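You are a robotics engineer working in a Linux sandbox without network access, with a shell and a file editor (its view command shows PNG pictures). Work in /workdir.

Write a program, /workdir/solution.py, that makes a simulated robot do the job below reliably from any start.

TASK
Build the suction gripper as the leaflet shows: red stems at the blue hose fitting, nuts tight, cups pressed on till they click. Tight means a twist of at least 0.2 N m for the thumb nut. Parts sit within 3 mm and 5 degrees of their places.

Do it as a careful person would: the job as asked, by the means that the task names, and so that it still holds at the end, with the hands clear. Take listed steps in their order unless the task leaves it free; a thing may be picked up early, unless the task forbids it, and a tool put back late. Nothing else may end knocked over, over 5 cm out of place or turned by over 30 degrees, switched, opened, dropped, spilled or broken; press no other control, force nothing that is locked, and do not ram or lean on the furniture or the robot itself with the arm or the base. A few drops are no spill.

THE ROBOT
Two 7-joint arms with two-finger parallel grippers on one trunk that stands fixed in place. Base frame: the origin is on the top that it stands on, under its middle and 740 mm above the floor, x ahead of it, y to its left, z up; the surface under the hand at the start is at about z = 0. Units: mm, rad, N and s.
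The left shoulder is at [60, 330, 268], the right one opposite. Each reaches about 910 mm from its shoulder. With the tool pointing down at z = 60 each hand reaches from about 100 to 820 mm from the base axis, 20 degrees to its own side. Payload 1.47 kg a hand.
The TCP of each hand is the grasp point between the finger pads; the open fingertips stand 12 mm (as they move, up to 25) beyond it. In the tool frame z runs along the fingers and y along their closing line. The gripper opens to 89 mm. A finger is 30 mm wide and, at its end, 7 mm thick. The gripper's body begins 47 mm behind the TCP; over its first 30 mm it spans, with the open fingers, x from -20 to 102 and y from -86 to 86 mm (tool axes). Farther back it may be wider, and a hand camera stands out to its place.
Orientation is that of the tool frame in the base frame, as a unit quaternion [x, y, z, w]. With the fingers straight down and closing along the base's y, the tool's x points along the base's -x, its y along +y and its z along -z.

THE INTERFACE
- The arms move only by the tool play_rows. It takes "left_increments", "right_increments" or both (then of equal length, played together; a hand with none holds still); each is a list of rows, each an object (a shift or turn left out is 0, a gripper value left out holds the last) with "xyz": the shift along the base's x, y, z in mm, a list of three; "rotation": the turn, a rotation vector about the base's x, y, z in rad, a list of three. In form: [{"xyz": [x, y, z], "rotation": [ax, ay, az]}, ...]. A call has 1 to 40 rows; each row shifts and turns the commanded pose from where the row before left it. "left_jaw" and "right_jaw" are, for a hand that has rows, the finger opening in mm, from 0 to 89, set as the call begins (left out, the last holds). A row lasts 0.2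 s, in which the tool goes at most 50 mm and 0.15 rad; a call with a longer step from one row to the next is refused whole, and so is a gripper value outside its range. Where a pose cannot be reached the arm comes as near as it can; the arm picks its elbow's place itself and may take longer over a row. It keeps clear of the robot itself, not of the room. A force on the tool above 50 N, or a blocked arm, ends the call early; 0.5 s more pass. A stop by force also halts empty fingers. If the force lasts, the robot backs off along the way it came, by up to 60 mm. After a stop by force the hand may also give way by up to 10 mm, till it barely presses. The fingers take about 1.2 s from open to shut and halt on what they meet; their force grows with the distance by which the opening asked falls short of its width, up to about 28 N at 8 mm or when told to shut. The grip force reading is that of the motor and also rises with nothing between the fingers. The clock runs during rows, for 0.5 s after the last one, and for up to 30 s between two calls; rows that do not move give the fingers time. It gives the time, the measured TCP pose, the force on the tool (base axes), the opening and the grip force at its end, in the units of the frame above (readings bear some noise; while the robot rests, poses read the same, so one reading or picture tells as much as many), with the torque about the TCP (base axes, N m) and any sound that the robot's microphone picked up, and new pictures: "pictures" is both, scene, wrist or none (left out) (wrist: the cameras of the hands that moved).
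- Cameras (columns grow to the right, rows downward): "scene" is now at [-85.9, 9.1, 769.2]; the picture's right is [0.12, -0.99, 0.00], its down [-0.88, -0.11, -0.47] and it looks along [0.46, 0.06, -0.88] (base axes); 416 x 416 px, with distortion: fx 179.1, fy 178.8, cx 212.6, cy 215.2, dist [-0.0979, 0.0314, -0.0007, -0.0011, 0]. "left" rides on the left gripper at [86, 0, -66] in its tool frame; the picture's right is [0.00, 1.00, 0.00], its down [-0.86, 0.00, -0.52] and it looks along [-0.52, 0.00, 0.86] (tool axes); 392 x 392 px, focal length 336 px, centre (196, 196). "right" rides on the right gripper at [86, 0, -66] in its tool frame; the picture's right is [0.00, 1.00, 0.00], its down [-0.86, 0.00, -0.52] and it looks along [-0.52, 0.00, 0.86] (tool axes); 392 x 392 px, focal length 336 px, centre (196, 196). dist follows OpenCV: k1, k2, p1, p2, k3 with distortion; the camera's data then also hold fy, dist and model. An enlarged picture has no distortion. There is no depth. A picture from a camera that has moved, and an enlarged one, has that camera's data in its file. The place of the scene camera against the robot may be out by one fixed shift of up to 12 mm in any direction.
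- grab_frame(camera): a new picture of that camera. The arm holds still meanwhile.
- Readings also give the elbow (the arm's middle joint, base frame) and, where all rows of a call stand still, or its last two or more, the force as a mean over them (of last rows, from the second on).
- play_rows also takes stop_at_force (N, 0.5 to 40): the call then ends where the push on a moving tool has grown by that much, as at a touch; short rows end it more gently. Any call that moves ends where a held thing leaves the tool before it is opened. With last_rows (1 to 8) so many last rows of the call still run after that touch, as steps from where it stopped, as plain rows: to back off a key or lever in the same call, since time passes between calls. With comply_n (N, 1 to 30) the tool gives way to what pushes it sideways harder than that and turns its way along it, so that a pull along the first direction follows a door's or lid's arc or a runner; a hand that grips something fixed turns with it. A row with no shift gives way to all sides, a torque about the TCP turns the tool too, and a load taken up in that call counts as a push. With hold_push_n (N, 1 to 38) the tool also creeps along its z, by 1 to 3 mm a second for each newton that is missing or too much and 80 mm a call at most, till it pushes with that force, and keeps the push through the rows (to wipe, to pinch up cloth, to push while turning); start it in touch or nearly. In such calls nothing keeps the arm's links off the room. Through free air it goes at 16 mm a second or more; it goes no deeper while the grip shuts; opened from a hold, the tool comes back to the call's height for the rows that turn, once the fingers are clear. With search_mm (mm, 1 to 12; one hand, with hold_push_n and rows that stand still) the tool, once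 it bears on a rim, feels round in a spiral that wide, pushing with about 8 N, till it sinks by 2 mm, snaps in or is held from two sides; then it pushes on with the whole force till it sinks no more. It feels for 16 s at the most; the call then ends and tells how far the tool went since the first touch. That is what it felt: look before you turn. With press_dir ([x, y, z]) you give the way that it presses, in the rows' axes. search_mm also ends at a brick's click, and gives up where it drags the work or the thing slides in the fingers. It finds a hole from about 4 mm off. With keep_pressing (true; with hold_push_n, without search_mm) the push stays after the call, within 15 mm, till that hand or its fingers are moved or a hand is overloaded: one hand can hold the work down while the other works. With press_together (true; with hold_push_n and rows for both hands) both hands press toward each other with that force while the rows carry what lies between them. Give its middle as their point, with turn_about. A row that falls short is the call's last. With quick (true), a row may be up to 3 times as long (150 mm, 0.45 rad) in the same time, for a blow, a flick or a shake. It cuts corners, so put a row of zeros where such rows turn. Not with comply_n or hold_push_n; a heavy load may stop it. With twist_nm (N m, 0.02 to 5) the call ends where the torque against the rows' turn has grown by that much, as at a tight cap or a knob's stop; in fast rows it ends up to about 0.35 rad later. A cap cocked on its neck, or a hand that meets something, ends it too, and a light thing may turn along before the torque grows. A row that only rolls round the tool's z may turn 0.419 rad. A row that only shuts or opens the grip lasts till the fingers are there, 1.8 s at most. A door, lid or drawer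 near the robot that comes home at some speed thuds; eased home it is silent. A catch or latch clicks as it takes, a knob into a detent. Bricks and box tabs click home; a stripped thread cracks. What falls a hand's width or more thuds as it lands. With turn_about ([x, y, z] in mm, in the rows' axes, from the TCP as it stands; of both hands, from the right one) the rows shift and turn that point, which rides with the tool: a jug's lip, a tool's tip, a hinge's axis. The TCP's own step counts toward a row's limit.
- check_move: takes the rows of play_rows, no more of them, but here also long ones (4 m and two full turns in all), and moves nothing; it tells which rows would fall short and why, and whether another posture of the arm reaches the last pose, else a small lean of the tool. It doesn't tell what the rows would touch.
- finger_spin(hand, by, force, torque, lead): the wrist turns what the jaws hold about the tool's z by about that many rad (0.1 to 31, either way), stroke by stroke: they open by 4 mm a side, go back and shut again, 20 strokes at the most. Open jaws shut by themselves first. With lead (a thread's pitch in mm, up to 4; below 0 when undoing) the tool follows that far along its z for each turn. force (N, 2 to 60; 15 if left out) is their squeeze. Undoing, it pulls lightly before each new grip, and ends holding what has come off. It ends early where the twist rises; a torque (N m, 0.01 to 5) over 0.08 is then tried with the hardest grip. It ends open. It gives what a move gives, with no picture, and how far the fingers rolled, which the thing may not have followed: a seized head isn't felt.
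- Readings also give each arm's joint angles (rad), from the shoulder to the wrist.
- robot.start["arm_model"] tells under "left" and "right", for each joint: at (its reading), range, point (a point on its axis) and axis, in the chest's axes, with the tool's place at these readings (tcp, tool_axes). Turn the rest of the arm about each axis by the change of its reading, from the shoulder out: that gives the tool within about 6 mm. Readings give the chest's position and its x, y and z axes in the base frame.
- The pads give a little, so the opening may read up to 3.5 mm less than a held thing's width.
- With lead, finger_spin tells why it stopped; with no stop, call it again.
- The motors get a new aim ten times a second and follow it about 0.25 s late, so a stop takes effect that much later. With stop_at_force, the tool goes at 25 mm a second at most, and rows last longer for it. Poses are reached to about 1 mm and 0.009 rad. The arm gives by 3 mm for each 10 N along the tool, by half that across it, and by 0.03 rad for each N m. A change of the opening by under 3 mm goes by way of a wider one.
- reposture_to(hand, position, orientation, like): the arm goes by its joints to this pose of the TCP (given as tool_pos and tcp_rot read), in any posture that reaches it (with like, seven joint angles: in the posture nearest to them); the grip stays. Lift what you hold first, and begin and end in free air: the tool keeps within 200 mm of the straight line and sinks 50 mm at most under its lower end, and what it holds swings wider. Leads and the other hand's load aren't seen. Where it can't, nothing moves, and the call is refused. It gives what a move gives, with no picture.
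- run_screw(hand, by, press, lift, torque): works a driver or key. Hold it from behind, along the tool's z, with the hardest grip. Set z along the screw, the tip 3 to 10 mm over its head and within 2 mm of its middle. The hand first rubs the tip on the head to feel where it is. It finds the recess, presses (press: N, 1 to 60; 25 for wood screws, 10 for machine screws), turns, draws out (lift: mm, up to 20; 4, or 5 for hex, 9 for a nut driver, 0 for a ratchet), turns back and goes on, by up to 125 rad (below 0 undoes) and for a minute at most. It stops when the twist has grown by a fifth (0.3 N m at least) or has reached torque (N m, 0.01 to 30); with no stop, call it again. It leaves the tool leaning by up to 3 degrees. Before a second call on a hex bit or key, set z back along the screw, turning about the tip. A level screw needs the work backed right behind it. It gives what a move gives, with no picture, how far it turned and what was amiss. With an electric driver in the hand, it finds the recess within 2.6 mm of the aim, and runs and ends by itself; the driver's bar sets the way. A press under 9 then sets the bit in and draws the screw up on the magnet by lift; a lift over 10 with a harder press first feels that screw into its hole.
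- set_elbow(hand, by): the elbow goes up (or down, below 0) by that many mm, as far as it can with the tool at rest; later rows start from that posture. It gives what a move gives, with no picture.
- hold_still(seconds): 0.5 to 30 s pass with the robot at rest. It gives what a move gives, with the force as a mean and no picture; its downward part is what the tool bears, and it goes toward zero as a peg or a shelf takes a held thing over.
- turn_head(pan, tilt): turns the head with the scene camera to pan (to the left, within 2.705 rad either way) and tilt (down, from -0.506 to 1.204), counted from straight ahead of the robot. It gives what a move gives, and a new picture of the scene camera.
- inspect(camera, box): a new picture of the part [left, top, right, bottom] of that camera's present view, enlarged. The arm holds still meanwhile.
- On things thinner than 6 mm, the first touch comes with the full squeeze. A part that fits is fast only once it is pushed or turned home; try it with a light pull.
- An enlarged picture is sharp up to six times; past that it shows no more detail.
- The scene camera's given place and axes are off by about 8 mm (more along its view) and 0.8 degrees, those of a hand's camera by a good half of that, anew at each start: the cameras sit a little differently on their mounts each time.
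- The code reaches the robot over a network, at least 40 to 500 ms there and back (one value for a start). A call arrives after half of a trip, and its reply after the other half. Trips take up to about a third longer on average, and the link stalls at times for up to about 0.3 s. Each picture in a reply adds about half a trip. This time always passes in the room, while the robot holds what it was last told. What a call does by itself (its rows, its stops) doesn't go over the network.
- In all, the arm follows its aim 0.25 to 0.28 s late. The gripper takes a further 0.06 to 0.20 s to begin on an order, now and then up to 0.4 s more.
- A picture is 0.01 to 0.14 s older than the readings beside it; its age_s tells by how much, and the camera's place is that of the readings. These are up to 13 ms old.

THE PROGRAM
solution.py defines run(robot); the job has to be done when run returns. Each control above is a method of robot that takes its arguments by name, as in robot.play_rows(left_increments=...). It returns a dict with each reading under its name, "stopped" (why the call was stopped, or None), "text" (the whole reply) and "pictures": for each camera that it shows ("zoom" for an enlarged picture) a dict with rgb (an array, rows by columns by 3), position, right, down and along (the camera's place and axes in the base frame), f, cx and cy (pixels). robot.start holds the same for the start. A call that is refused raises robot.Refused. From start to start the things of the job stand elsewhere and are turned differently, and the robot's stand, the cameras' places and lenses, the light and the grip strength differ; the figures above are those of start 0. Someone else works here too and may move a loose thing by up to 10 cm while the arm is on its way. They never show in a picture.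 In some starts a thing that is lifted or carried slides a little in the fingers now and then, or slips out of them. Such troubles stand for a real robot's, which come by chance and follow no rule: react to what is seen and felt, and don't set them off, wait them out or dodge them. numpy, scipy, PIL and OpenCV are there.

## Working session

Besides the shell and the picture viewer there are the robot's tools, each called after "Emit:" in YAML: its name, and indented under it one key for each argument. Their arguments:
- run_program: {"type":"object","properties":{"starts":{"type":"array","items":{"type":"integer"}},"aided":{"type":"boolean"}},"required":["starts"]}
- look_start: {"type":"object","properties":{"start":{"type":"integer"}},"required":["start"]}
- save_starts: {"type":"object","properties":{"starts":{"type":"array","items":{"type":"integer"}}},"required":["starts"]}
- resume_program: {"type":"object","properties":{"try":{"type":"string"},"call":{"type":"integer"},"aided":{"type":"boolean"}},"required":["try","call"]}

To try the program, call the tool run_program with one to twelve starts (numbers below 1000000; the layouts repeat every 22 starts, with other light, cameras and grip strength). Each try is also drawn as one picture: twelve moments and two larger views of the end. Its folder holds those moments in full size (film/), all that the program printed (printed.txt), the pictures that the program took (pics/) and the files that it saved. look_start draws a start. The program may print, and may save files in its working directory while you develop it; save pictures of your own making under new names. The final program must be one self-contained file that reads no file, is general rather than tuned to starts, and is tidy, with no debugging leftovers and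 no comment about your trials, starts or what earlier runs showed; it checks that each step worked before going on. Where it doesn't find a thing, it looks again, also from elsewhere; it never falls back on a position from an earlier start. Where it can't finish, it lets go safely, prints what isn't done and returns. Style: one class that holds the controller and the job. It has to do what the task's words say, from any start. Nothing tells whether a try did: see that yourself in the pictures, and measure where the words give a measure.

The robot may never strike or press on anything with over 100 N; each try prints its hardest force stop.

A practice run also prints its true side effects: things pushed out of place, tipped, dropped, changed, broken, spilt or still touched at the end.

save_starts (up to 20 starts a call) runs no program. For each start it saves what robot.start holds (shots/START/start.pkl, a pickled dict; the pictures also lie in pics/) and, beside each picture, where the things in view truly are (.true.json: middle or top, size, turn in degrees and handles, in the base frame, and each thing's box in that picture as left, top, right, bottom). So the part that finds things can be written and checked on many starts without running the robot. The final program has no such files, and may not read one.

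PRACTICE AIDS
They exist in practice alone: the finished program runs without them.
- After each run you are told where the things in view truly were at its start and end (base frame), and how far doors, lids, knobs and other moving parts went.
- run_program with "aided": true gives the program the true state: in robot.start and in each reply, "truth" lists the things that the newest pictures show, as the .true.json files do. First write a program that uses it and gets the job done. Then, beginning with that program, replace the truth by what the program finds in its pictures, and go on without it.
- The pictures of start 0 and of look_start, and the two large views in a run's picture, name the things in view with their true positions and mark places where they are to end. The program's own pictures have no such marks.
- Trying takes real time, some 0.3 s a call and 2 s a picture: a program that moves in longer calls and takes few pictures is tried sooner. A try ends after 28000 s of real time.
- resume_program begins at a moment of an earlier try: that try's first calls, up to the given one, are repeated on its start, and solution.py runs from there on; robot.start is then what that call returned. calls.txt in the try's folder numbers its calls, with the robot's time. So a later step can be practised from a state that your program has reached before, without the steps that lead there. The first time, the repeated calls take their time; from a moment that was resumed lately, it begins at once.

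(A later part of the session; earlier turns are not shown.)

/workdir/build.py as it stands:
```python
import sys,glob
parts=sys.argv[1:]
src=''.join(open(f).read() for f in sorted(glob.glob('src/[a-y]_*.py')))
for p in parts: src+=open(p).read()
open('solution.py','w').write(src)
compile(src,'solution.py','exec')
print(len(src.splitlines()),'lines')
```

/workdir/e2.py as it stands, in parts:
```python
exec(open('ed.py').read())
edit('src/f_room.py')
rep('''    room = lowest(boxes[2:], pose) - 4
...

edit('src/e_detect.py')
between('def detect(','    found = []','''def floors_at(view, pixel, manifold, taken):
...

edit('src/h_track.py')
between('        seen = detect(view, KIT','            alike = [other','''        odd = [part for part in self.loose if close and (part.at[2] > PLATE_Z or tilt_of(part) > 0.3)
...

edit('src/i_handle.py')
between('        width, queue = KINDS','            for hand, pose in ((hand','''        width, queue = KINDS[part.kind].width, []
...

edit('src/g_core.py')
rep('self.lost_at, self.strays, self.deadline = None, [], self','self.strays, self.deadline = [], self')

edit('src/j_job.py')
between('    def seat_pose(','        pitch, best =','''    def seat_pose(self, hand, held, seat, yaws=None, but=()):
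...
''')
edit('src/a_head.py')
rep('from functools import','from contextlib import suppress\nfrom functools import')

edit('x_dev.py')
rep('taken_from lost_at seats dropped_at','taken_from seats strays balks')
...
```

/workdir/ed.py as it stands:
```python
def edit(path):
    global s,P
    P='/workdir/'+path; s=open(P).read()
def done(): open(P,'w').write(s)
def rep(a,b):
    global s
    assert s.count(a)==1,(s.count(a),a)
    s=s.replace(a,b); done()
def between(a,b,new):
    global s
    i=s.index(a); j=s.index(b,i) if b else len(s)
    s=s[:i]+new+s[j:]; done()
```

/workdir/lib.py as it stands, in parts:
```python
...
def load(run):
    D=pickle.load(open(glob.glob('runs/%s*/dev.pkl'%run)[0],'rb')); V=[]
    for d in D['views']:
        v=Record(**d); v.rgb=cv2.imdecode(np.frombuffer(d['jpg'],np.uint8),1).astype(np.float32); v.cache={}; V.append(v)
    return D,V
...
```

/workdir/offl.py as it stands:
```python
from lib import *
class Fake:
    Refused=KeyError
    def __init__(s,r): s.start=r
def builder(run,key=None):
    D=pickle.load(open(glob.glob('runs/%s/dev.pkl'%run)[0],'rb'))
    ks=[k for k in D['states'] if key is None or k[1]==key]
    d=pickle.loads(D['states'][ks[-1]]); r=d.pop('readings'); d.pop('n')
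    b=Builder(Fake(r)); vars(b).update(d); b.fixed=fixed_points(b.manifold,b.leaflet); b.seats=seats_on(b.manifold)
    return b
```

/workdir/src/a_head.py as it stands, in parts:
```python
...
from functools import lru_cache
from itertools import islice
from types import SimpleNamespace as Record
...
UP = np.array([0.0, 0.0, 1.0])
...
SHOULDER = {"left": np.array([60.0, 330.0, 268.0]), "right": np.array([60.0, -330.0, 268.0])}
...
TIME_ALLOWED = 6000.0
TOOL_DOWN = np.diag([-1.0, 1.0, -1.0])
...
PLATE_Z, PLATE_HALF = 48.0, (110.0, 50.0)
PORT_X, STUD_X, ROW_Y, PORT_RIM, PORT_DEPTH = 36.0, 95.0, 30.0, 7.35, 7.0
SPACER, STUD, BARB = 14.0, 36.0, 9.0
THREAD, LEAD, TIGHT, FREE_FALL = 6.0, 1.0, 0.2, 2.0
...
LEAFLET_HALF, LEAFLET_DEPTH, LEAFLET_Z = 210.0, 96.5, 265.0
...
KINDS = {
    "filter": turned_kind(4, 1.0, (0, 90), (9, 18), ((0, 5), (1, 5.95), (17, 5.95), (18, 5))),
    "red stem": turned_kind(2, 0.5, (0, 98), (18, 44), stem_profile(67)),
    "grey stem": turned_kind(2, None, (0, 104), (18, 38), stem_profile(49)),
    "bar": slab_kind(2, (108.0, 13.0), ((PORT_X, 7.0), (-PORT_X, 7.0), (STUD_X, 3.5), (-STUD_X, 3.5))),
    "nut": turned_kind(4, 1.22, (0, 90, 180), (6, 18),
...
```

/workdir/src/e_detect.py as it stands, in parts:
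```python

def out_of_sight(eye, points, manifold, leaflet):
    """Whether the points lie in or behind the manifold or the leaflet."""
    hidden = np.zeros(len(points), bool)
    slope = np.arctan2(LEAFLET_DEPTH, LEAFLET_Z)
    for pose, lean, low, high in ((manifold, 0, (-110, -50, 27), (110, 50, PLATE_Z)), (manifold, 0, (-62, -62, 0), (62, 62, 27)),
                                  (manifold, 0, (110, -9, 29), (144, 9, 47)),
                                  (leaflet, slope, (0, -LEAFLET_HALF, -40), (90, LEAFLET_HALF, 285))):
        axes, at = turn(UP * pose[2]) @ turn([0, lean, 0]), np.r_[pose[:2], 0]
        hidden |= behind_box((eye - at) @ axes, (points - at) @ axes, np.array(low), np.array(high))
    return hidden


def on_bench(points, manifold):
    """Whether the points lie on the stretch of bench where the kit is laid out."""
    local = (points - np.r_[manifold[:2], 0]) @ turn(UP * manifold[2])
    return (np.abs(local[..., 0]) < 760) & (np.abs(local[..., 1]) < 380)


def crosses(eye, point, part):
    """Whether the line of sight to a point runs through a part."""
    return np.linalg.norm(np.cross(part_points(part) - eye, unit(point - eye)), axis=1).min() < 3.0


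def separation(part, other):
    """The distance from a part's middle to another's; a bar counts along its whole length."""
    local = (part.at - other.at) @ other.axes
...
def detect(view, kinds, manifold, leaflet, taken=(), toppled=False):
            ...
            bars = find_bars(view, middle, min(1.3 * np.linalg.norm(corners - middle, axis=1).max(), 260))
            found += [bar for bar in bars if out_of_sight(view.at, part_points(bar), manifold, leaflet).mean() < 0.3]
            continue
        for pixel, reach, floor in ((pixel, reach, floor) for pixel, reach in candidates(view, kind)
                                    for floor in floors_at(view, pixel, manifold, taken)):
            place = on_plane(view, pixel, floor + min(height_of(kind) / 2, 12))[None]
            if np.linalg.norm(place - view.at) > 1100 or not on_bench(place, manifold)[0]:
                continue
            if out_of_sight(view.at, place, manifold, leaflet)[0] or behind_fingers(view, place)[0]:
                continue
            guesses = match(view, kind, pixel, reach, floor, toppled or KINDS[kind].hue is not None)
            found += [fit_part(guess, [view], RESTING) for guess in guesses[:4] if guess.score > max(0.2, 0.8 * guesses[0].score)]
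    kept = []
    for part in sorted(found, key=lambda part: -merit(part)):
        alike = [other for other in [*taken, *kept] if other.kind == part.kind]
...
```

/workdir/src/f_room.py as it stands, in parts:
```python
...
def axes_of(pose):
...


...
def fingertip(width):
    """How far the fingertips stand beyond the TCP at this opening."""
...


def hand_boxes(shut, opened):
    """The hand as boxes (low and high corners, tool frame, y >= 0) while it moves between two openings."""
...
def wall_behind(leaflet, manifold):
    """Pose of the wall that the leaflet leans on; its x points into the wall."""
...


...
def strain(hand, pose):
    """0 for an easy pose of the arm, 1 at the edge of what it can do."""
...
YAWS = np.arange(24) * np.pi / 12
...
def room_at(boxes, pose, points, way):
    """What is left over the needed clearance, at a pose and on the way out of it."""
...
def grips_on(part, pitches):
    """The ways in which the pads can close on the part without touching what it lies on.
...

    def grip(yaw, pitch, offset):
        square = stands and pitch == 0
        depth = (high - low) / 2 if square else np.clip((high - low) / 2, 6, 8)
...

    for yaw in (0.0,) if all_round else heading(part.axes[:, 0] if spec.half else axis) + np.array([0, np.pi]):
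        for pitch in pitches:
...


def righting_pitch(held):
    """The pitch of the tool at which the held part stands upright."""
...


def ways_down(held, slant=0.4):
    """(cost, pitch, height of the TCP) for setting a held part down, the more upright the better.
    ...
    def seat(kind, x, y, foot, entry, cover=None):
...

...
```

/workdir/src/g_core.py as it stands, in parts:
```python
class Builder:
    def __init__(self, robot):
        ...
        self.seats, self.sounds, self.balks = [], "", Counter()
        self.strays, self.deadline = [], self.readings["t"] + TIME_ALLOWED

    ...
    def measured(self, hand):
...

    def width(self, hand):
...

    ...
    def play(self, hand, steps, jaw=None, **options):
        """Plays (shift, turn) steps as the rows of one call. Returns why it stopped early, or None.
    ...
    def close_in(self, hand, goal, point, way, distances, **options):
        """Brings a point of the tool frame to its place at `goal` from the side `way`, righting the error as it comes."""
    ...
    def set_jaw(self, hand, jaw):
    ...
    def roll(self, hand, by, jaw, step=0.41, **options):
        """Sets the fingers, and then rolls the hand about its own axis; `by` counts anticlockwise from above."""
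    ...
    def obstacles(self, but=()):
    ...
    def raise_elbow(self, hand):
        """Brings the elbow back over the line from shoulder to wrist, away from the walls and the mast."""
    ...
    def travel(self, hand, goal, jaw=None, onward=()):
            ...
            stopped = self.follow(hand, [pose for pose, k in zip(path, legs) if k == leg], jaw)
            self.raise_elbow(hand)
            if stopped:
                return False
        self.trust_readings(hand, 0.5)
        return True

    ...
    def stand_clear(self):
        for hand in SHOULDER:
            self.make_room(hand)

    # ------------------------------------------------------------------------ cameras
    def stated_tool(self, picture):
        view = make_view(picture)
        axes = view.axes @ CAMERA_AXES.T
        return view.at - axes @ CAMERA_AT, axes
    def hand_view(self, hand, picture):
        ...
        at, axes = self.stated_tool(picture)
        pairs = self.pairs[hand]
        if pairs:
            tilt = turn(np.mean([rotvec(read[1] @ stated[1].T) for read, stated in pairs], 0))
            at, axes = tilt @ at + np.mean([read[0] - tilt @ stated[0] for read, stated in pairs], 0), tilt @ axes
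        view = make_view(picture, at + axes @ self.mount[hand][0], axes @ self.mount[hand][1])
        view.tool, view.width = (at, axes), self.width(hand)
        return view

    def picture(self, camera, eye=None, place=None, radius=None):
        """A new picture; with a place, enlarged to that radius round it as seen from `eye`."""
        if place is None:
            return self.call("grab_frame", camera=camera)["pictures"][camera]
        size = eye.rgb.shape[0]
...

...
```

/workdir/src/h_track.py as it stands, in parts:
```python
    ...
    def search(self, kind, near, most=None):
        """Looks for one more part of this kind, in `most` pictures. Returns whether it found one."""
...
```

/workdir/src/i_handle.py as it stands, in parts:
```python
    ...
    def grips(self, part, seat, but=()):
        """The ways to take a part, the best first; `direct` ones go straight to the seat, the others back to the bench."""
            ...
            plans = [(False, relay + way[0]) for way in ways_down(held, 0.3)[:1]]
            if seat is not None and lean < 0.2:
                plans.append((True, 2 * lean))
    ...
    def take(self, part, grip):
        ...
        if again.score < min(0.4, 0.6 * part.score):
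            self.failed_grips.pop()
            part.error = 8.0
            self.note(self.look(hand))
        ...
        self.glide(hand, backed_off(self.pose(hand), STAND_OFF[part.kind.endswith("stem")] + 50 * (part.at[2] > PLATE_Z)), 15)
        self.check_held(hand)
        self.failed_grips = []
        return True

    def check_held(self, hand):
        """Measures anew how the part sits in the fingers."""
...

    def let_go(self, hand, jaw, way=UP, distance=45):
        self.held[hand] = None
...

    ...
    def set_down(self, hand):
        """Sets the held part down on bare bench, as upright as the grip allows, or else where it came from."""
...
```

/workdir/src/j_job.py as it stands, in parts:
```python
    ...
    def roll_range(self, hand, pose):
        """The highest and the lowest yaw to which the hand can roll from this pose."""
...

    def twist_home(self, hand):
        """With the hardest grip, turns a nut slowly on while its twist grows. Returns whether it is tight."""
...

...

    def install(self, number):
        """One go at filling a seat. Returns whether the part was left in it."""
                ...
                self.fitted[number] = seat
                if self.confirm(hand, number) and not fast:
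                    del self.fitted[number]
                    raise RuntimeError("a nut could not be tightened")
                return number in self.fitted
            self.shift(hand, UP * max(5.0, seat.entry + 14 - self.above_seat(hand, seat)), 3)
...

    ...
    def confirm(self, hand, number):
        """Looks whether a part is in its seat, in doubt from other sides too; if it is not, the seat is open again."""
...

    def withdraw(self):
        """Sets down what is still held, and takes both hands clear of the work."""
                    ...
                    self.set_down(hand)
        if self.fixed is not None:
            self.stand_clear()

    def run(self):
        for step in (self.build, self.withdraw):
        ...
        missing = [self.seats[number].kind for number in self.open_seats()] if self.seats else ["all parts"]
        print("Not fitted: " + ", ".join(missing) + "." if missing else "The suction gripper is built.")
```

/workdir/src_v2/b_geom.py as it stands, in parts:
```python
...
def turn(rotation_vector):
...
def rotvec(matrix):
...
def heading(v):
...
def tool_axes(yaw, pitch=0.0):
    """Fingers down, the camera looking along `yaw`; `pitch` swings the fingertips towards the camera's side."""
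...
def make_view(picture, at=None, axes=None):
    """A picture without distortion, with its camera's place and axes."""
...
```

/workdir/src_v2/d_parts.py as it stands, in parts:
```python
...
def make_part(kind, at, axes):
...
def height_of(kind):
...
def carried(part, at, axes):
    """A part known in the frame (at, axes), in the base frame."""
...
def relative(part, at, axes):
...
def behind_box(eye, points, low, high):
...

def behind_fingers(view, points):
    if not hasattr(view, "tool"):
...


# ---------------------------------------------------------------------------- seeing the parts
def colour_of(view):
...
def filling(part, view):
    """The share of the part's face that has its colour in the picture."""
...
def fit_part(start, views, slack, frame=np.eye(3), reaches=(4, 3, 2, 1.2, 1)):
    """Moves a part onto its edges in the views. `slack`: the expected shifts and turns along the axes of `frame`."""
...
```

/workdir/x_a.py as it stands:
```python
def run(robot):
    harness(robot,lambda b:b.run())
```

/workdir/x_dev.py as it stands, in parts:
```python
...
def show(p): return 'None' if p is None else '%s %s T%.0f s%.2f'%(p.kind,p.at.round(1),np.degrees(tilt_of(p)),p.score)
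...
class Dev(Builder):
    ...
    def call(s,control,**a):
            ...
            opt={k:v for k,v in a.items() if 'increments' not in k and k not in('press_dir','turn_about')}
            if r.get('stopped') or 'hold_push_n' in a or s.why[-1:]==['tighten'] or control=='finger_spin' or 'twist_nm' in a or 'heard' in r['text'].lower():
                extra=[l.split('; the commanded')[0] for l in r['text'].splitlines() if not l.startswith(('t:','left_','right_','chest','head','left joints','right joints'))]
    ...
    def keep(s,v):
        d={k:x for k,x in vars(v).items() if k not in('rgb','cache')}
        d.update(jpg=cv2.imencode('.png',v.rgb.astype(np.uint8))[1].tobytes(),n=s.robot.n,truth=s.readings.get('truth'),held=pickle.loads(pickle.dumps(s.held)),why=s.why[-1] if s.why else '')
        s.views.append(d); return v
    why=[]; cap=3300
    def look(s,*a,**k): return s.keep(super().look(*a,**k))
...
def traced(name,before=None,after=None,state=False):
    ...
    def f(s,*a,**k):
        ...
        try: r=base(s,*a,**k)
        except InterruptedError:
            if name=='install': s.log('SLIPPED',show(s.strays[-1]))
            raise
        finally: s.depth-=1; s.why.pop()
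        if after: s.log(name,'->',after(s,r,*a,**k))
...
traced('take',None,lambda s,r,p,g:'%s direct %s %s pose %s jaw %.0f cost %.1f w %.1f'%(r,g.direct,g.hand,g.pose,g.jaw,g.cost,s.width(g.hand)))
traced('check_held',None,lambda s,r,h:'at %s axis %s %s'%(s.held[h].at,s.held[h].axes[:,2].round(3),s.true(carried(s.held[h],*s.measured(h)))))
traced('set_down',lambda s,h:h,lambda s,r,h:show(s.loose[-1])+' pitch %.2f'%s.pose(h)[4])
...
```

View /workdir/v/a.png

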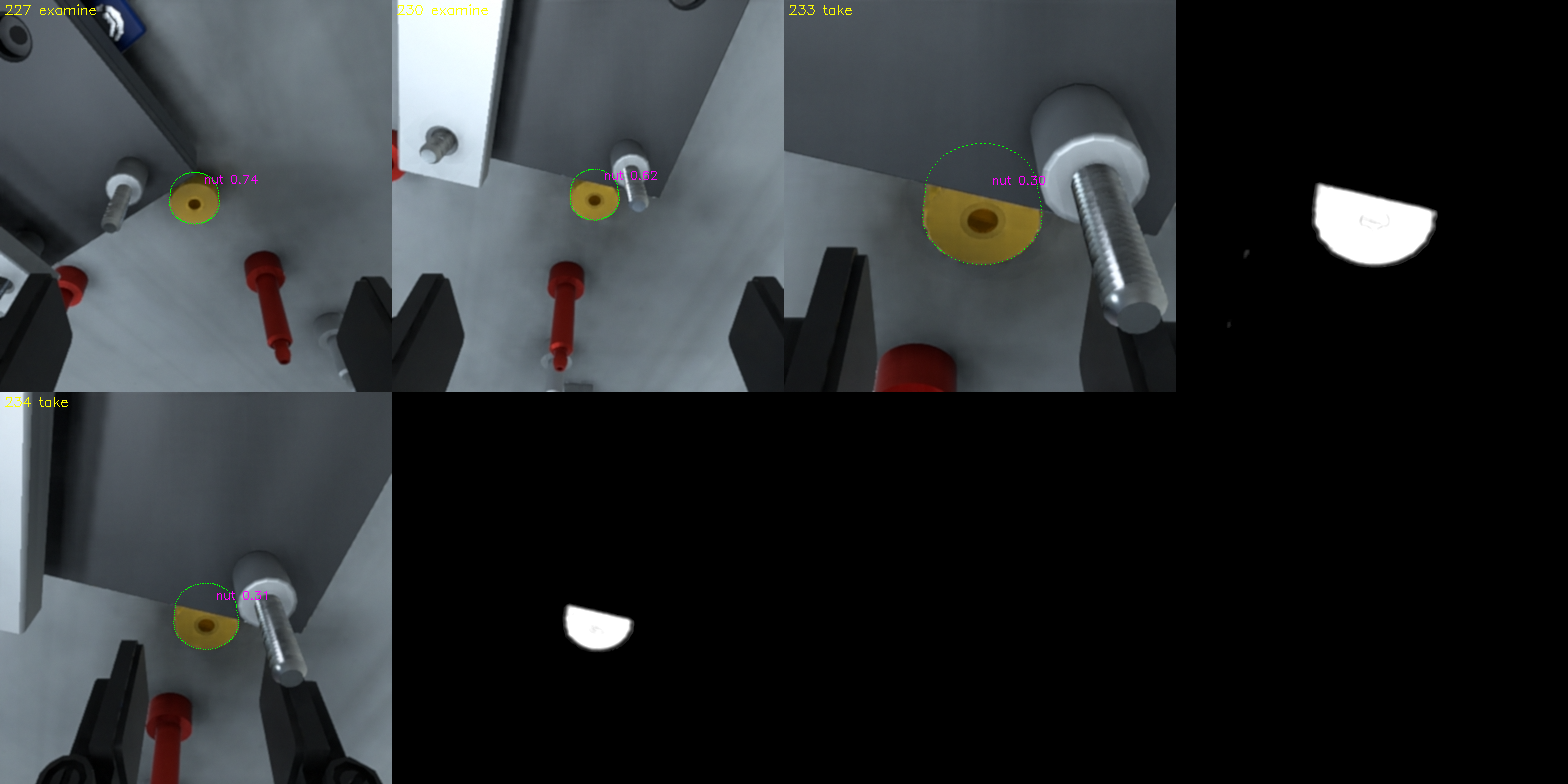

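```bash
cd /workdir && rm -rf src_v3 && cp -r src src_v3 && cat > /tmp/e.py <<'E'
exec(open('/workdir/ed.py').read())
edit('src/a_head.py')
rep("36.0, 95.0, 30.0","36.0, 94.0, 30.0")

edit('src/d_parts.py')
between('def behind_fingers','# ---------------------------------------------------------------------------- seeing the parts','''def out_of_sight(eye, points, manifold, leaflet):
    """Whether the points lie in or behind the manifold or the leaflet."""
    hidden = np.zeros(len(points), bool)
    slope = np.arctan2(LEAFLET_DEPTH, LEAFLET_Z)
    plate = ((-110, -50, 27), (110, 50, PLATE_Z)), ((-62, -62, 0), (62, 62, 27)), ((110, -9, 29), (144, 9, 47))
    for pose, lean, boxes in ((manifold, 0, plate), (leaflet, slope, [((0, -LEAFLET_HALF, -40), (90, LEAFLET_HALF, 285))])):
        axes, at = tool_axes(pose[2], lean) @ TOOL_DOWN, np.r_[pose[:2], 0]
        for box in np.array(boxes):
            hidden |= behind_box((eye - at) @ axes, (points - at) @ axes, *box)
    return hidden


def masked(view, points):
    """Whether the fingers, the manifold or the leaflet hide the points from a hand's camera."""
    if not hasattr(view, "tool"):
        return np.zeros(len(points), bool)
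    at, axes = view.tool
    eye, local = (view.at - at) @ axes, (points - at) @ axes
    local[:, 1] = np.abs(local[:, 1])
    fingers = hand_boxes(view.width - 0.8, view.width + 1.0)[:2]
    hidden = out_of_sight(view.at, points + UP, *view.bench)
    return hidden | np.any([behind_box(eye * [1, 0, 1], local, *box) for box in fingers], 0)


''')
s=s.replace('behind_fingers','masked'); done()

edit('src/e_detect.py')
between('def out_of_sight','def on_bench','')
s=s.replace('behind_fingers','masked'); done()

edit('src/h_track.py')
s=s.replace('behind_fingers','masked'); done()

edit('src/g_core.py')
between('''        pairs = self.pairs[hand]
        if pairs:''','''    def picture(''','''        pairs = self.pairs[hand]
        if pairs:
            tilt = turn(np.mean([rotvec(read[1] @ stated[1].T) for read, stated in pairs], 0))
            frames = np.vstack([np.c_[np.eye(3), read[1]] for read, _ in pairs])
            shifts = np.concatenate([read[0] - tilt @ stated[0] for read, stated in pairs])
            shift = np.linalg.solve(frames.T @ frames + np.diag([0, 0, 0, 0.1, 0.1, 0.1]), frames.T @ shifts)
            at, axes = tilt @ at + shift[:3] + axes @ shift[3:], tilt @ axes
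        view = make_view(picture, at + axes @ self.mount[hand][0], axes @ self.mount[hand][1])
        view.tool, view.width, view.bench = (at, axes), self.width(hand), (self.manifold, self.leaflet)
        return view

''')
rep('''            self.raise_elbow(hand)
            if stopped:
                return False
''','''            if stopped and "force" in stopped:
                self.knocks += 1
                if self.knocks > 2:
                    raise RuntimeError("an arm keeps meeting something")
            self.raise_elbow(hand)
            if stopped:
                return False
''')
rep('''self.strays, self.deadline = [], self.readings["t"] + TIME_ALLOWED''','''self.strays, self.knocks, self.deadline = [], 0, self.readings["t"] + TIME_ALLOWED''')

edit('src/i_handle.py')
rep('''            self.failed_grips.pop()
''','')
rep('''        self.check_held(hand)
        self.failed_grips = []''','''        self.check_held(hand, fresh=True)
        self.failed_grips = []''')
between('    def check_held','    def let_go','''    def check_held(self, hand, fresh=False):
        """Measures anew how the part sits in the fingers: a fresh grip may be off sideways, an old one may have slid."""
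        held = self.held[hand]
        expected = carried(held, *self.measured(hand))
        view = self.look(hand, *(() if held.kind == "bar" else (expected.at, 16 + 0.6 * height_of(held.kind))))
        expected, closing, wide = carried(held, *view.tool), view.tool[1][:, 1], (8, 6, 4, 3, 2, 1.2, 1)
        frame = np.c_[np.cross(closing, UP), closing, UP]
        fits = [fit_part(expected, [view], (aside, 0.25, down, 0.005, tilt, 0.005), frame, reaches)
                for aside, down, tilt, reaches in ((0.4, 0.4, 0.01, (1.5, 1.2, 1)),
                                                   (4, 0.4, 0.01, wide) if fresh else (0.4, 4, 0.01, wide), (4, 4, 0.2, wide))]
        doubts = (0, 0.05, 0.07 if KINDS[held.kind].hue is None else 0.18)
        self.held[hand] = relative(fits[np.argmax([fit.score - doubt for fit, doubt in zip(fits, doubts)])], *view.tool)

''')
rep('''            if seat is not None and lean < 0.2:''','''            if seat is not None and lean < 0.2 and abs(held.at[0]) < 25:''')

edit('src/f_room.py')
rep('''    def grip(yaw, pitch, offset):
        square''','''    def grip(yaw, pitch, offset, zone):
        square''')
between('''    for yaw in (0.0,) if all_round''','def righting_pitch','''    offsets = [(offset, 0) for offset in ((0, 5, -5, 9, -9) if stands else (0, 4, -4, 8, -8, 12, -12, 16, -16))]
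    offsets += [(0, off_centre) for off_centre in (35, -35, 55, -55, 75, -75) if spec.half]
    for yaw in (0.0,) if all_round else heading(part.axes[:, 0] if spec.half else axis) + np.array([0, np.pi]):
        for pitch, (offset, off_centre) in product(pitches, offsets):
            cost, pose = grip(yaw, pitch, offset, zone + off_centre * part.axes[:, 0])
            if pose is not None:
                yield cost + abs(off_centre) / 15, relative(part, pose[:3], axes_of(pose)), [
                    np.r_[zone[6] + turn(UP * more) @ (pose[:3] - zone[6]), yaw + more, pitch]
                    for more in (YAWS if all_round else (0.0,))]


''')
edit('src/a_head.py')
rep("from itertools import islice","from itertools import islice, product")

edit('src/j_job.py')
between('    def twist_home','    def install','''    def twist_home(self, hand, by):
        """With the hardest grip, turns a snug nut slowly on. Returns whether it bore a twist well over the one asked."""
        for twist in (1.6 * TIGHT, 1.3 * TIGHT):
            self.set_jaw(hand, 0)
            if "torque" in (self.roll(hand, by, 0, 0.02, twist_nm=twist) or ""):
                return self.width(hand) > KINDS["nut"].width - 5
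            self.set_jaw(hand, KINDS["nut"].width + 6)
        return False

    def tighten(self, hand, seat):
        """Starts the held nut on its thread, runs it down stroke by stroke and twists it. Returns whether it is tight."""
        self.play(hand, [(np.zeros(3), -0.13 * UP)] * 12, hold_push_n=4, twist_nm=0.15,
                  turn_about=(self.measured(hand)[1] @ self.held[hand].at).tolist())
        width, self.held[hand], snug = KINDS["nut"].width, None, False
        self.set_jaw(hand, width + 10)
        middle = np.array([0, 0, fingertip(width) - 4])
        pose = np.r_[seat.at + UP * middle[2], self.pose(hand)[3], 0]
        self.close_in(hand, pose, middle, UP, (0,))
        first, last = self.roll_range(hand, pose)
        for _ in range(int(3 * np.pi * THREAD / LEAD / max(first - last, 1)) + 4):
            self.roll(hand, first - self.pose(hand)[3], width + 10)
            self.close_in(hand, np.r_[pose[:3], first, 0], middle, UP, (0,))
            if snug and self.twist_home(hand, -min(0.6, (first - last) / 2)):
                return True
            snug = self.roll(hand, last - self.pose(hand)[3], width - 4, twist_nm=TIGHT / 2)
        return False

''')
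between('''        for hand in SHOULDER:
            if self.held[hand] is not None:
                with''','''        if self.fixed is not None''','''        for hand in SHOULDER:
            if self.held[hand] is not None:
                with suppress(InterruptedError):
                    self.set_down(hand)
            elif self.pose(hand)[2] < 150:
                self.let_go(hand, self.width(hand) + 9, UP, 70)
''')
edit('x_dev.py')
rep("lambda s,r,h:'at %s axis","lambda s,r,h,fresh=0:'at %s axis")
rep("s.why[-1:]==['tighten'] or ","")
rep("d={k:x for k,x in vars(v).items() if k not in('rgb','cache')}","d={k:x for k,x in vars(v).items() if k not in('rgb','cache')}")
edit('lib.py')
rep("v.cache={}; V.append(v)","v.cache={}; v.bench=(D['m'],D['leaflet']); V.append(v)")
E
python /tmp/e.py && grep -n "tool_axes(pose\[2\], lean)" src/d_parts.py && python - <<'E'
exec(open('/workdir/lib.py').read())
print(np.allclose(tool_axes(.3,.2)@TOOL_DOWN, turn(UP*.3)@turn([0,.2,0])))
D,V=load('019_start5')
p=make_part('nut',[281.1,4.3,9],np.eye(3))
for v in V:
    if 222<=v.n<=235:
        f=fit_part(p,[v],(1.0, 1.0, 0.2, 0.01, 0.01, 0.01), reaches=(2, 1.2, 1)); print(v.n,v.why,show(f),filling(f,v))
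E
grep -h "stopped\|force" runs/019_start5/log.txt | tail -3 | cut -c1-300; grep -n "95" src/*.py | cut -c1-170
```

```text
137:        axes, at = tool_axes(pose[2], lean) @ TOOL_DOWN, np.r_[pose[:2], 0]
True
227 examine nut [280.9   4.3   9. ] tilt 0.0 az -126 sc 0.93 0.99591935
230 examine nut [281.3   4.2   9. ] tilt 0.0 az -170 sc 0.96 0.99810135
233 take nut [281.1   4.4   9. ] tilt 0.0 az -69 sc 0.97 0.9822758
234 take nut [281.1   4.4   9. ] tilt 0.0 az 123 sc 0.97 0.99313724
 324  669.4      > play_rows {'twist_nm': 0.1, 'right_jaw': 21.8} | stopped in row 10 (right hand): the torque grew by the amount asked | F [-1.4, -1.8, 1.0] M [-0.04, 0.1, 0.03] w 25.4 z 103.0
 327  674.0    > play_rows {} | stops so far: 1, the hardest at 50 N stopped in row 3 (right hand): the force on the tool passed its limit at 50 N (the readings are from after the stop) | F [-0.8, 0.1, 0.0] M [0.01, 0.05, 0.02] w 25.4 z 106.6
 329  676.3    > play_rows {} | stops so far: 2, the hardest at 55 N stopped in row 4 (right hand): the force on the tool passed its limit at 55 N (the readings are from after the stop) | F [0.5, -0.5, 1.0] M [0.03, 0.09, -0.02] w 12.1 z 115.5
src/a_head.py:65:    "filter": turned_kind(4, 1.0, (0, 90), (9, 18), ((0, 5), (1, 5.95), (17, 5.95), (18, 5))),
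src/c_manifold0.py:42:    t = np.linspace(0.05, 0.95, 12)
src/e_detect.py:17:    return np.linalg.norm(local - [np.clip(local[0], -95, 95) * (other.kind == "bar"), 0, 0])
src/f_room.py:148:PITCHES = (0.0, -0.25, 0.25, -0.45, 0.45, -0.58, 0.6, -0.68, 0.8, 0.95)
src/g_core.py:173:                if hardest > max(0.95, strain(hand, start), strain(hand, goal)) + 0.05 or self.elbow_room(hand, path) < spare:
src/i_handle.py:110:        space = cKDTree(low).query(places[:, :2])[0] - (95 if held.kind == "bar" else 0)
```

```bash
cd /workdir && cat > /tmp/e.py <<'E'
exec(open('/workdir/ed.py').read())
edit('src/j_job.py')
rep('''                if self.confirm(hand, number) and not fast:
                    del self.fitted[number]
                    raise RuntimeError("a nut could not be tightened")
''','''                if self.confirm(hand, number) and not fast:
                    self.slack_nuts += 1
''')
rep('''            except InterruptedError:
                done = False
''','''            except InterruptedError:
                done = False
                self.lift_empty_hands()
''')
between('    def withdraw','    def run(self)','''    def lift_empty_hands(self):
        for hand in SHOULDER:
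            if self.held[hand] is None and self.pose(hand)[2] < 150:
                self.let_go(hand, self.width(hand) + 9, UP, 70)

    def withdraw(self):
        """Sets down what is still held, and takes both hands clear of the work."""
        for hand in SHOULDER:
            if self.held[hand] is not None:
                with suppress(InterruptedError):
                    self.set_down(hand)
        self.lift_empty_hands()
        if self.fixed is not None:
            self.stand_clear()

''')
rep('''        print("Not fitted: " + ", ".join(missing) + "." if missing else "The suction gripper is built.")
''','''        print("Not fitted: " + ", ".join(missing) + "." if missing else "All parts of the suction gripper are fitted.")
        if self.slack_nuts:
            print(f"Not shown to be tight: {self.slack_nuts} of the nuts.")
''')
edit('src/g_core.py')
rep('''self.strays, self.knocks, self.deadline = [], 0, self.readings["t"] + TIME_ALLOWED''','''self.strays, self.knocks, self.slack_nuts = [], 0, 0
        self.deadline = self.readings["t"] + TIME_ALLOWED''')
edit('x_dev.py')
rep("cap=3300","cap=4200")
E
python /tmp/e.py && python - <<'E'
import sys; sys.path.insert(0,'/workdir')
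from offl import *
b=builder('019_start3')
bar=min((p for p in b.loose if p.kind=='bar'),key=lambda p:np.linalg.norm(p.at-[123,-258,5])); b.failed_grips=[]; b.fitted={}
t=time.time()
for g in islice(b.grips(bar,b.seats[8]),14): print(g.hand,g.pose,g.direct,round(g.cost,1),g.held.at)
print(time.time()-t)
E
python build.py x_dev.py x_a.py
```

```text
right [ 128.48 -255.4    30.85    3.64   -0.58] False 11.9 [ 9.41 -0.02 24.25]
right [ 125.36 -257.11   30.71    3.64   -0.45] False 12.2 [ 9.33 -0.02 23.59]
right [ 128.48 -255.4    30.85    3.64   -0.58] False 12.7 [ 9.41 -0.02 24.25]
right [ 125.36 -257.11   30.71    3.64   -0.45] False 13.0 [ 9.33 -0.02 23.59]
left [ 128.48 -255.4    30.85    3.64   -0.58] False 13.5 [ 9.41 -0.02 24.25]
left [ 128.48 -255.4    30.85    3.64   -0.58] False 14.3 [ 9.41 -0.02 24.25]
0.2649648189544678
2023 lines
```

```bash
cd /workdir && python - <<'E'
import sys; sys.path.insert(0,'/workdir')
from offl import *
b=builder('019_start3')
bar=min((p for p in b.loose if p.kind=='bar'),key=lambda p:np.linalg.norm(p.at-[123,-258,5])); b.failed_grips=[]; b.fitted={}
print(show(bar)); print([show(p) for p in b.loose if np.linalg.norm(p.at-bar.at)<220]); print(b.leaflet,wall_behind(b.leaflet,b.manifold),b.manifold)
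pts=b.obstacles([bar])
for cost,held,poses in grips_on(bar,PITCHES):
    p=poses[0]
    if abs(held.at[0])>25 and np.linalg.norm(p[:2]-[60,-330])>130 and min(strain(h,p) for h in SHOULDER)<1.1:
        print(round(cost,1),p,held.at,[round(strain(h,p),2) for h in SHOULDER],round(room_at(hand_boxes(26,33),p,pts,-axes_of(p)[:,2]),1),ways_down(held,.3)[:1])
E
```

```text
bar [ 123.7 -258.     5.4] tilt 1.5 az 29 sc 0.61
['nut [  19.2 -134.2    9. ] tilt 0.0 az 155 sc 0.84', 'grey stem [ 141.4 -162.9   24.5] tilt 0.0 az 90 sc 0.84', 'bar [ 123.7 -258.     5.4] tilt 1.5 az 29 sc 0.61', 'grey stem [ 112.3 -119.5   24.5] tilt 0.0 az 44 sc 0.85']
[473.15  36.02  -0.89] [ 594.27 -114.24   -0.79] [277.04 132.9    0.78]
```

```bash
cd /workdir && cat > /tmp/e.py <<'E'
exec(open('/workdir/ed.py').read())
edit('src/f_room.py')
between('''    offsets = [(offset, 0)''','''    for yaw in (0.0,) if all_round''','''    offsets = (0, 5, -5, 9, -9) if stands else (0, 4, -4, 8, -8, 12, -12, 16, -16)
    off_centres = (0, 35, -35, 55, -55, 75, -75) if spec.half else (0,)
''')
rep("for pitch, (offset, off_centre) in product(pitches, offsets):","for off_centre, pitch, offset in product(off_centres, pitches, offsets):")
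E
python /tmp/e.py && python - <<'E'
import sys; sys.path.insert(0,'/workdir')
from offl import *
b=builder('019_start3')
bar=min((p for p in b.loose if p.kind=='bar'),key=lambda p:np.linalg.norm(p.at-[123,-258,5])); b.failed_grips=[]; b.fitted={}
t=time.time()
for g in islice(b.grips(bar,b.seats[8]),14): print(g.hand,g.pose,g.direct,round(g.cost,1),g.held.at); b.failed_grips.append((g.hand,g.pose))
print(time.time()-t)
E
```

```text
right [ 128.48 -255.4    30.85    3.64   -0.58] False 11.9 [ 9.41 -0.02 24.25]
right [ 125.36 -257.11   30.71    3.64   -0.45] False 12.2 [ 9.33 -0.02 23.59]
right [ 156.06 -240.28   30.71    3.64   -0.45] False 13.3 [-22.2   -0.02  38.82]
left [ 128.48 -255.4    30.85    3.64   -0.58] False 13.5 [ 9.41 -0.02 24.25]
right [ 173.6  -230.66   30.71    3.64   -0.45] False 14.1 [-40.21  -0.02  47.52]
left [ 156.06 -240.28   30.71    3.64   -0.45] False 14.2 [-22.2   -0.02  38.82]
left [ 173.6  -230.66   30.71    3.64   -0.45] False 14.6 [-40.21  -0.02  47.52]
right [ 172.67 -231.17   29.53    3.64   -0.25] False 15.3 [-48.11  -0.02  37.18]
right [ 190.21 -221.55   29.53    3.64   -0.25] False 15.9 [-67.49  -0.02  42.13]
left [ 190.21 -221.55   29.53    3.64   -0.25] False 16.2 [-67.49  -0.02  42.13]
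left [ 172.67 -231.17   29.53    3.64   -0.25] False 16.4 [-48.11  -0.02  37.18]
right [ 191.14 -221.04   30.71    3.64   -0.45] False 15.0 [-58.22  -0.02  56.22]
left [ 191.14 -221.04   30.71    3.64   -0.45] False 15.5 [-58.22  -0.02  56.22]
1.0140111446380615
```

```bash
cd /workdir && python build.py x_dev.py x_a.py
```

```text
2023 lines
```

Emit:
run_program:
  starts: [3,5,12,16]
  aided: true

```text
start 3: the program ran to its end; ended at 689 s after 475 calls; force stops 0; side effects: none; picture: runs/022_start3/film.png
truly, at the start (base frame, mm): long stem middle [95.0, -31.0, 34.0], turned -34.0 degrees; dust filter middle [705.0, 305.0, 9.0], turned 88.0 degrees; long stem middle [195.0, 18.0, 34.0], turned 33.0 degrees; dust filter middle [381.0, 454.0, 9.0], turned 126.0 degrees; short stem middle [141.0, -163.0, 25.0], turned -66.0 degrees; dust filter middle [391.0, 214.0, 9.0], turned 0.0 degrees; short stem middle [113.0, -119.0, 25.0], turned 0.0 degrees; clamp bar middle [488.0, 163.0, 5.0], turned -149.0 degrees; clamp bar middle [191.0, -216.0, 5.0], turned 29.0 degrees; thumb nut middle [168.0, 62.0, 9.0], turned -81.0 degrees; suction cup middle [559.0, 433.0, 13.0], turned -172.0 degrees; thumb nut middle [89.0, 184.0, 9.0], turned -173.0 degrees; suction cup middle [527.0, 191.0, 23.0], turned 174.0 degrees; thumb nut middle [159.0, -34.0, 9.0], turned 113.0 degrees; suction cup middle [513.0, 309.0, 23.0], turned 76.0 degrees; thumb nut middle [20.0, -134.0, 9.0], turned -134.0 degrees
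truly, at the end (base frame, mm): long stem middle [324.0, 137.0, 82.0], turned 11.0 degrees; long stem middle [282.0, 180.0, 82.0], turned 33.0 degrees; short stem middle [143.0, -164.0, 25.0], turned -65.0 degrees; short stem middle [231.0, 128.0, 73.0], turned 31.0 degrees; clamp bar middle [488.0, 163.0, 5.0], turned -149.0 degrees; clamp bar middle [191.0, -216.0, 5.0], turned 29.0 degrees; thumb nut middle [168.0, 62.0, 9.0], turned -81.0 degrees; suction cup middle [559.0, 433.0, 13.0], turned -172.0 degrees; thumb nut middle [89.0, 184.0, 9.0], turned -173.0 degrees; suction cup middle [527.0, 191.0, 23.0], turned 174.0 degrees; thumb nut middle [159.0, -34.0, 9.0], turned 113.0 degrees; suction cup middle [513.0, 309.0, 23.0], turned 76.0 degrees; thumb nut middle [20.0, -134.0, 9.0], turned -134.0 degrees; suction cup middle [452.0, 150.0, 23.0], turned -78.0 degrees; leaflet middle [542.0, -30.0, 133.0], turned -142.0 degrees; torch middle [224.0, -436.0, 22.0], turned -149.0 degrees
Stopped: there is no place to set a part down.
Not fitted: grey stem, bar, bar, nut, nut, nut, nut, cup, cup, cup, cup.
fitted 7 real 900

start 5: the program ran to its end; ended at 2272 s after 1114 calls; force stops 0; side effects: none; picture: runs/022_start5/film.png
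truly, at the start (base frame, mm): dust filter middle [419.0, 359.0, 9.0], turned 12.0 degrees; long stem middle [283.0, -68.0, 34.0], turned -116.0 degrees; long stem middle [172.0, -4.0, 34.0], turned 174.0 degrees; short stem middle [294.0, -146.0, 25.0], turned 148.0 degrees; short stem middle [154.0, -222.0, 25.0], turned 171.0 degrees; clamp bar middle [356.0, 416.0, 5.0], turned -92.0 degrees; clamp bar middle [337.0, -299.0, 5.0], turned 98.0 degrees; thumb nut middle [112.0, 26.0, 9.0], turned 169.0 degrees; thumb nut middle [281.0, 4.0, 9.0], turned 105.0 degrees; suction cup middle [334.0, 473.0, 13.0], turned -114.0 degrees; thumb nut middle [65.0, -137.0, 9.0], turned 111.0 degrees; suction cup middle [407.0, 398.0, 13.0], turned 179.0 degrees; thumb nut middle [197.0, -298.0, 9.0], turned -116.0 degrees; suction cup middle [388.0, 276.0, 13.0], turned -30.0 degrees; leaflet middle [548.0, 103.0, 133.0], turned -88.0 degrees; parts board middle [236.0, 412.0, 9.0], turned -91.0 degrees
truly, at the end (base frame, mm): long stem middle [222.0, 175.0, 82.0], turned -85.0 degrees; long stem middle [282.0, 176.0, 82.0], turned 171.0 degrees; short stem middle [223.0, 103.0, 73.0], turned 179.0 degrees; short stem middle [282.0, 104.0, 73.0], turned 171.0 degrees; clamp bar middle [222.0, 139.0, 67.0], turned -90.0 degrees; clamp bar middle [282.0, 141.0, 67.0], turned -90.0 degrees; thumb nut middle [282.0, 234.0, 81.0], turned -126.0 degrees; suction cup middle [222.0, 175.0, 119.0], turned -104.0 degrees; thumb nut middle [222.0, 234.0, 81.0], turned 143.0 degrees; suction cup middle [282.0, 104.0, 101.0], turned 172.0 degrees; thumb nut middle [222.0, 46.0, 81.0], turned 59.0 degrees; suction cup middle [282.0, 176.0, 119.0], turned 134.0 degrees; thumb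 nut middle [282.0, 46.0, 81.0], turned -49.0 degrees; suction cup middle [223.0, 103.0, 101.0], turned -74.0 degrees; parts board middle [236.0, 412.0, 9.0], turned -91.0 degrees; torch middle [617.0, -300.0, 22.0], turned -104.0 degrees
All parts of the suction gripper are fitted.
fitted 18 real 2181

start 12: the program ran to its end; ended at 1559 s after 961 calls; force stops 0; side effects: none; picture: runs/022_start12/film.png
truly, at the start (base frame, mm): dust filter middle [306.0, 244.0, 9.0], turned -74.0 degrees; long stem middle [307.0, -230.0, 34.0], turned 106.0 degrees; dust filter middle [538.0, 345.0, 9.0], turned 141.0 degrees; long stem middle [445.0, -5.0, 34.0], turned -167.0 degrees; short stem middle [316.0, -177.0, 25.0], turned -142.0 degrees; dust filter middle [352.0, -59.0, 9.0], turned 69.0 degrees; short stem middle [410.0, -182.0, 25.0], turned -154.0 degrees; clamp bar middle [426.0, 160.0, 5.0], turned 80.0 degrees; clamp bar middle [363.0, -387.0, 5.0], turned 1.0 degrees; thumb nut middle [176.0, 2.0, 9.0], turned -77.0 degrees; suction cup middle [228.0, 522.0, 13.0], turned -104.0 degrees; thumb nut middle [279.0, -82.0, 9.0], turned -71.0 degrees; suction cup middle [378.0, 413.0, 13.0], turned -9.0 degrees; thumb nut middle [187.0, -218.0, 9.0], turned -77.0 degrees; suction cup middle [429.0, 347.0, 13.0], turned -20.0 degrees; thumb nut middle [364.0, -276.0, 9.0], turned 124.0 degrees
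truly, at the end (base frame, mm): long stem middle [332.0, 125.0, 82.0], turned 136.0 degrees; long stem middle [272.0, 126.0, 82.0], turned -137.0 degrees; short stem middle [272.0, 53.0, 73.0], turned -117.0 degrees; short stem middle [332.0, 54.0, 73.0], turned -124.0 degrees; clamp bar middle [272.0, 89.0, 67.0], turned -90.0 degrees; clamp bar middle [333.0, 89.0, 67.0], turned 90.0 degrees; thumb nut middle [272.0, 184.0, 81.0], turned -144.0 degrees; suction cup middle [272.0, 126.0, 119.0], turned 122.0 degrees; thumb nut middle [332.0, 184.0, 81.0], turned -151.0 degrees; suction cup middle [332.0, 125.0, 119.0], turned -42.0 degrees; thumb nut middle [332.0, -4.0, 81.0], turned 172.0 degrees; suction cup middle [272.0, 53.0, 101.0], turned -81.0 degrees; thumb nut middle [272.0, -4.0, 81.0], turned 163.0 degrees; suction cup middle [332.0, 54.0, 101.0], turned -124.0 degrees; parts board middle [228.0, 399.0, 9.0], turned -99.0 degrees; torch middle [667.0, -350.0, 22.0], turned -104.0 degrees
All parts of the suction gripper are fitted.
fitted 18 real 1765

start 16: the program ran to its end; ended at 1793 s after 1020 calls; force stops 0; side effects: none; picture: runs/022_start16/film.png
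truly, at the start (base frame, mm): long stem middle [217.0, -82.0, 34.0], turned -101.0 degrees; dust filter middle [374.0, 215.0, 9.0], turned -119.0 degrees; long stem middle [176.0, 29.0, 34.0], turned 35.0 degrees; short stem middle [316.0, -107.0, 25.0], turned -96.0 degrees; short stem middle [355.0, -288.0, 25.0], turned 56.0 degrees; clamp bar middle [381.0, 439.0, 5.0], turned 90.0 degrees; clamp bar middle [461.0, -172.0, 5.0], turned -148.0 degrees; thumb nut middle [77.0, -92.0, 9.0], turned 39.0 degrees; suction cup middle [418.0, 540.0, 13.0], turned -40.0 degrees; thumb nut middle [123.0, -8.0, 9.0], turned 83.0 degrees; suction cup middle [411.0, 477.0, 14.0], turned 93.0 degrees; thumb nut middle [109.0, -234.0, 9.0], turned -144.0 degrees; suction cup middle [356.0, 446.0, 13.0], turned -171.0 degrees; thumb nut middle [313.0, -209.0, 9.0], turned -92.0 degrees; suction cup middle [244.0, 333.0, 23.0], turned -101.0 degrees; leaflet middle [536.0, 178.0, 133.0], turned -94.0 degrees
truly, at the end (base frame, mm): long stem middle [282.0, 177.0, 82.0], turned -85.0 degrees; long stem middle [222.0, 177.0, 82.0], turned 34.0 degrees; short stem middle [221.0, 105.0, 73.0], turned -65.0 degrees; short stem middle [283.0, 104.0, 73.0], turned 117.0 degrees; clamp bar middle [282.0, 141.0, 67.0], turned 90.0 degrees; clamp bar middle [222.0, 141.0, 67.0], turned -90.0 degrees; thumb nut middle [282.0, 234.0, 81.0], turned 17.0 degrees; suction cup middle [222.0, 177.0, 119.0], turned -114.0 degrees; thumb nut middle [222.0, 234.0, 81.0], turned 31.0 degrees; suction cup middle [282.0, 177.0, 119.0], turned 154.0 degrees; thumb nut middle [282.0, 46.0, 81.0], turned -163.0 degrees; suction cup middle [283.0, 104.0, 101.0], turned 112.0 degrees; thumb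 nut middle [222.0, 46.0, 81.0], turned -98.0 degrees; suction cup middle [221.0, 105.0, 101.0], turned -147.0 degrees; parts board middle [252.0, 435.0, 9.0], turned -88.0 degrees; leaflet middle [536.0, 178.0, 133.0], turned -94.0 degrees
All parts of the suction gripper are fitted.
fitted 18 real 1911
```

```bash
cd /workdir && cat > stats.py <<'E'
import sys,glob,re,numpy as np
for f in sorted(glob.glob('runs/%s*/log.txt'%sys.argv[1]),key=lambda f:int(re.search(r'start(\d+)',f)[1])):
    L=open(f).read().splitlines(); prev=None; kind=''; out=[]
    for i,l in enumerate(L):
        m=re.search(r'install (\d+) (\D+) \[',l)
        if m: kind=m[1]
        if 'examine ->' in l: prev=None
        m=re.search(r'check_held -> at \[(.*?)\] axis \[(.*?)\]',l)
        if m:
            a=np.array((m[1]+' '+m[2]).split(),float)
            if prev is not None and (np.linalg.norm(a[:3]-prev[:3])>1.5 or abs(a[3]-prev[3])>.04): out.append('slide@%s #%s %s'%(l.split()[0],kind,(a-prev)[[0,2,3]].round(1)))
            prev=a
        for k in ('install -> False','SLIPPED','take -> False','examine -> False','put_in -> False','bring -> False','tighten -> False','Traceback','thud','crack','passed its limit','search (','search_mm','fell short','blocked'):
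            if k in l: out.append('%s@%s #%s'%(k.replace(' -> False','!'),l.split()[0],kind))
        if re.search(r'confirm -> \d+ False',l): out.append('confirm!@%s #%s'%(l.split()[0],kind))
    print(f.split('/')[1],L[-1].split()[:2] if L else '',open(f.replace('log','printed')).read().strip()[-200:].replace('\n',' | '),'\n    ','; '.join(out[:30]))
E
python stats.py 022
```

```text
022_start3 ['470', '682.7'] Stopped: there is no place to set a part down. | Not fitted: grey stem, bar, bar, nut, nut, nut, nut, cup, cup, cup, cup. | fitted 7 real 900 
     examine!@83 #0; search_mm@167 #1; take!@186 #2; search (@186 #2; search_mm@213 #2; search (@217 #3
022_start5 ['1110', '2258.8'] All parts of the suction gripper are fitted. | fitted 18 real 2181 
     search_mm@163 #0; search_mm@224 #2; examine!@234 #3; search (@234 #3; SLIPPED@819 #12; search (@832 #12; search_mm@872 #12
022_start12 ['958', '1552.0'] All parts of the suction gripper are fitted. | fitted 18 real 1765 
     SLIPPED@188 #3; search (@198 #3; put_in!@493 #9; search_mm@503 #9; examine!@829 #15; slide@877 #16 [0.  9.1 0. ]
022_start16 ['1016', '1783.3'] All parts of the suction gripper are fitted. | fitted 18 real 1911 
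     take!@93 #0; bring!@116 #0; install!@128 #0; put_in!@459 #8; search_mm@641 #11; search_mm@787 #13; examine!@844 #14; examine!@851 #14
```

```bash
cd /workdir && sed -n '/install 7 /,$p' runs/022_start3/log.txt | cut -c1-250 | head -70; grep -c "travel failed" runs/022_start*/log.txt; grep -h "tighten ->" runs/022*/log.txt
```

```text
 357  513.0  install 7 grey stem [273.   86.3  72.5] T0 s0.00 real 666
 367  528.4   examine -> True right grey stem [ 142.  -163.    24.5] T0 s0.82 true-err [ 1.   0.  -0.5] T0
 376  542.2    check_held -> at [ 1.17  0.2  20.22] axis [-0.43  0.   -0.9 ] true-err [-0.5 -0.8  0.4] T0
 376  542.2   take -> True direct False right pose [ 145.71 -156.49   43.53    4.19   -0.45] jaw 28 cost 3.7 w 12.9
 376  542.2   set_down right
 395  566.2      > play_rows {'stop_at_force': 2} | stopped in row 7 (right hand): force | F [-1.0, 0.2, 0.0] M [-0.03, -0.03, -0.02] w 12.9 z 43.1
 398  570.0   set_down -> grey stem [ 142.5 -163.4   24.4] T0 s0.00 pitch -0.45
 404  577.1   examine -> True right grey stem [ 143.3 -163.5   24.5] T0 s0.86 true-err [ 0.3 -0.5 -0.5] T0
 413  591.3    check_held -> at [ 1.4   0.19 20.88] axis [-0.44 -0.   -0.9 ] true-err [-0.2 -1.  -0.4] T0
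 413  591.3   take -> True direct False right pose [ 147.04 -157.02   43.53    4.19   -0.45] jaw 28 cost 5.2 w 12.5
 413  591.3   set_down right
 430  611.8      > play_rows {'stop_at_force': 2} | stopped in row 7 (right hand): force | F [0.0, -0.1, 3.3] M [0.0, 0.01, -0.02] w 12.5 z 43.9
 433  615.8   set_down -> grey stem [ 142.3 -164.1   24.5] T0 s0.00 pitch -0.45
 440  623.9   examine -> True right grey stem [ 143.  -163.9   24.5] T0 s0.86 true-err [ 1.  -0.9 -0.5] T0
 449  637.7    check_held -> at [ 0.32  0.21 20.65] axis [-0.44  0.   -0.9 ] true-err [-0.6 -1.2 -0.6] T0
 449  637.7   take -> True direct False right pose [ 146.78 -157.41   43.53    4.19   -0.45] jaw 28 cost 6.7 w 12.6
 449  637.7   set_down right
 460  660.1    travel failed right [ 156.36 -141.07   91.05    4.19   -0.45] strain 0.00
 460  660.1  set_down right
 460  660.1   travel failed right [281.84 290.12 156.53   2.88   0.  ] strain 0.53
 460  660.1   travel failed right [315.19 256.38 135.22   2.62  -0.3 ] strain 0.12
 460  660.1   travel failed right [281.31 222.5  135.22   2.09  -0.3 ] strain 0.09
 460  660.1   travel failed right [269.3  268.39 156.53   2.36   0.  ] strain 0.64
 460  660.1   travel failed right [293.07 244.62 212.17   2.36   0.  ] strain 0.23
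 460  660.1   travel failed right [281.84 315.21 156.53   3.4    0.  ] strain 0.85
 460  660.1   travel failed right [357.24 232.11 178.43   2.62  -0.3 ] strain 0.28
 460  660.1   travel failed right [334.81 202.88 178.43   2.36  -0.3 ] strain 0.00
 470  682.7  set_down -> grey stem [ 142.9 -165.    24.6] T0 s0.00 pitch -0.45
runs/022_start12/log.txt:0
runs/022_start16/log.txt:7
runs/022_start3/log.txt:10
runs/022_start5/log.txt:5
 580  892.2   tighten -> True M [0.22, -0.07, -0.02] z 102.5
 643 1025.3   tighten -> True M [-0.06, -0.08, -0.1] z 101.5
 728 1187.4   tighten -> True M [-0.12, -0.02, -0.15] z 102.6
 786 1312.5   tighten -> True M [0.1, -0.02, -0.27] z 102.2
 610  999.1   tighten -> True M [0.0, -0.12, -0.22] z 101.1
 672 1144.9   tighten -> True M [-0.02, -0.1, -0.14] z 103.1
 732 1277.8   tighten -> True M [-0.12, -0.05, -0.01] z 102.0
 818 1459.5   tighten -> True M [0.06, -0.09, -0.1] z 101.9
 665 1322.7   tighten -> True M [-0.02, 0.01, -0.13] z 102.9
 731 1486.9   tighten -> True M [-0.02, -0.02, -0.13] z 102.3
 906 1871.5   tighten -> True M [-0.15, -0.12, -0.16] z 102.4
 968 2024.9   tighten -> True M [0.09, -0.05, -0.12] z 102.0
```

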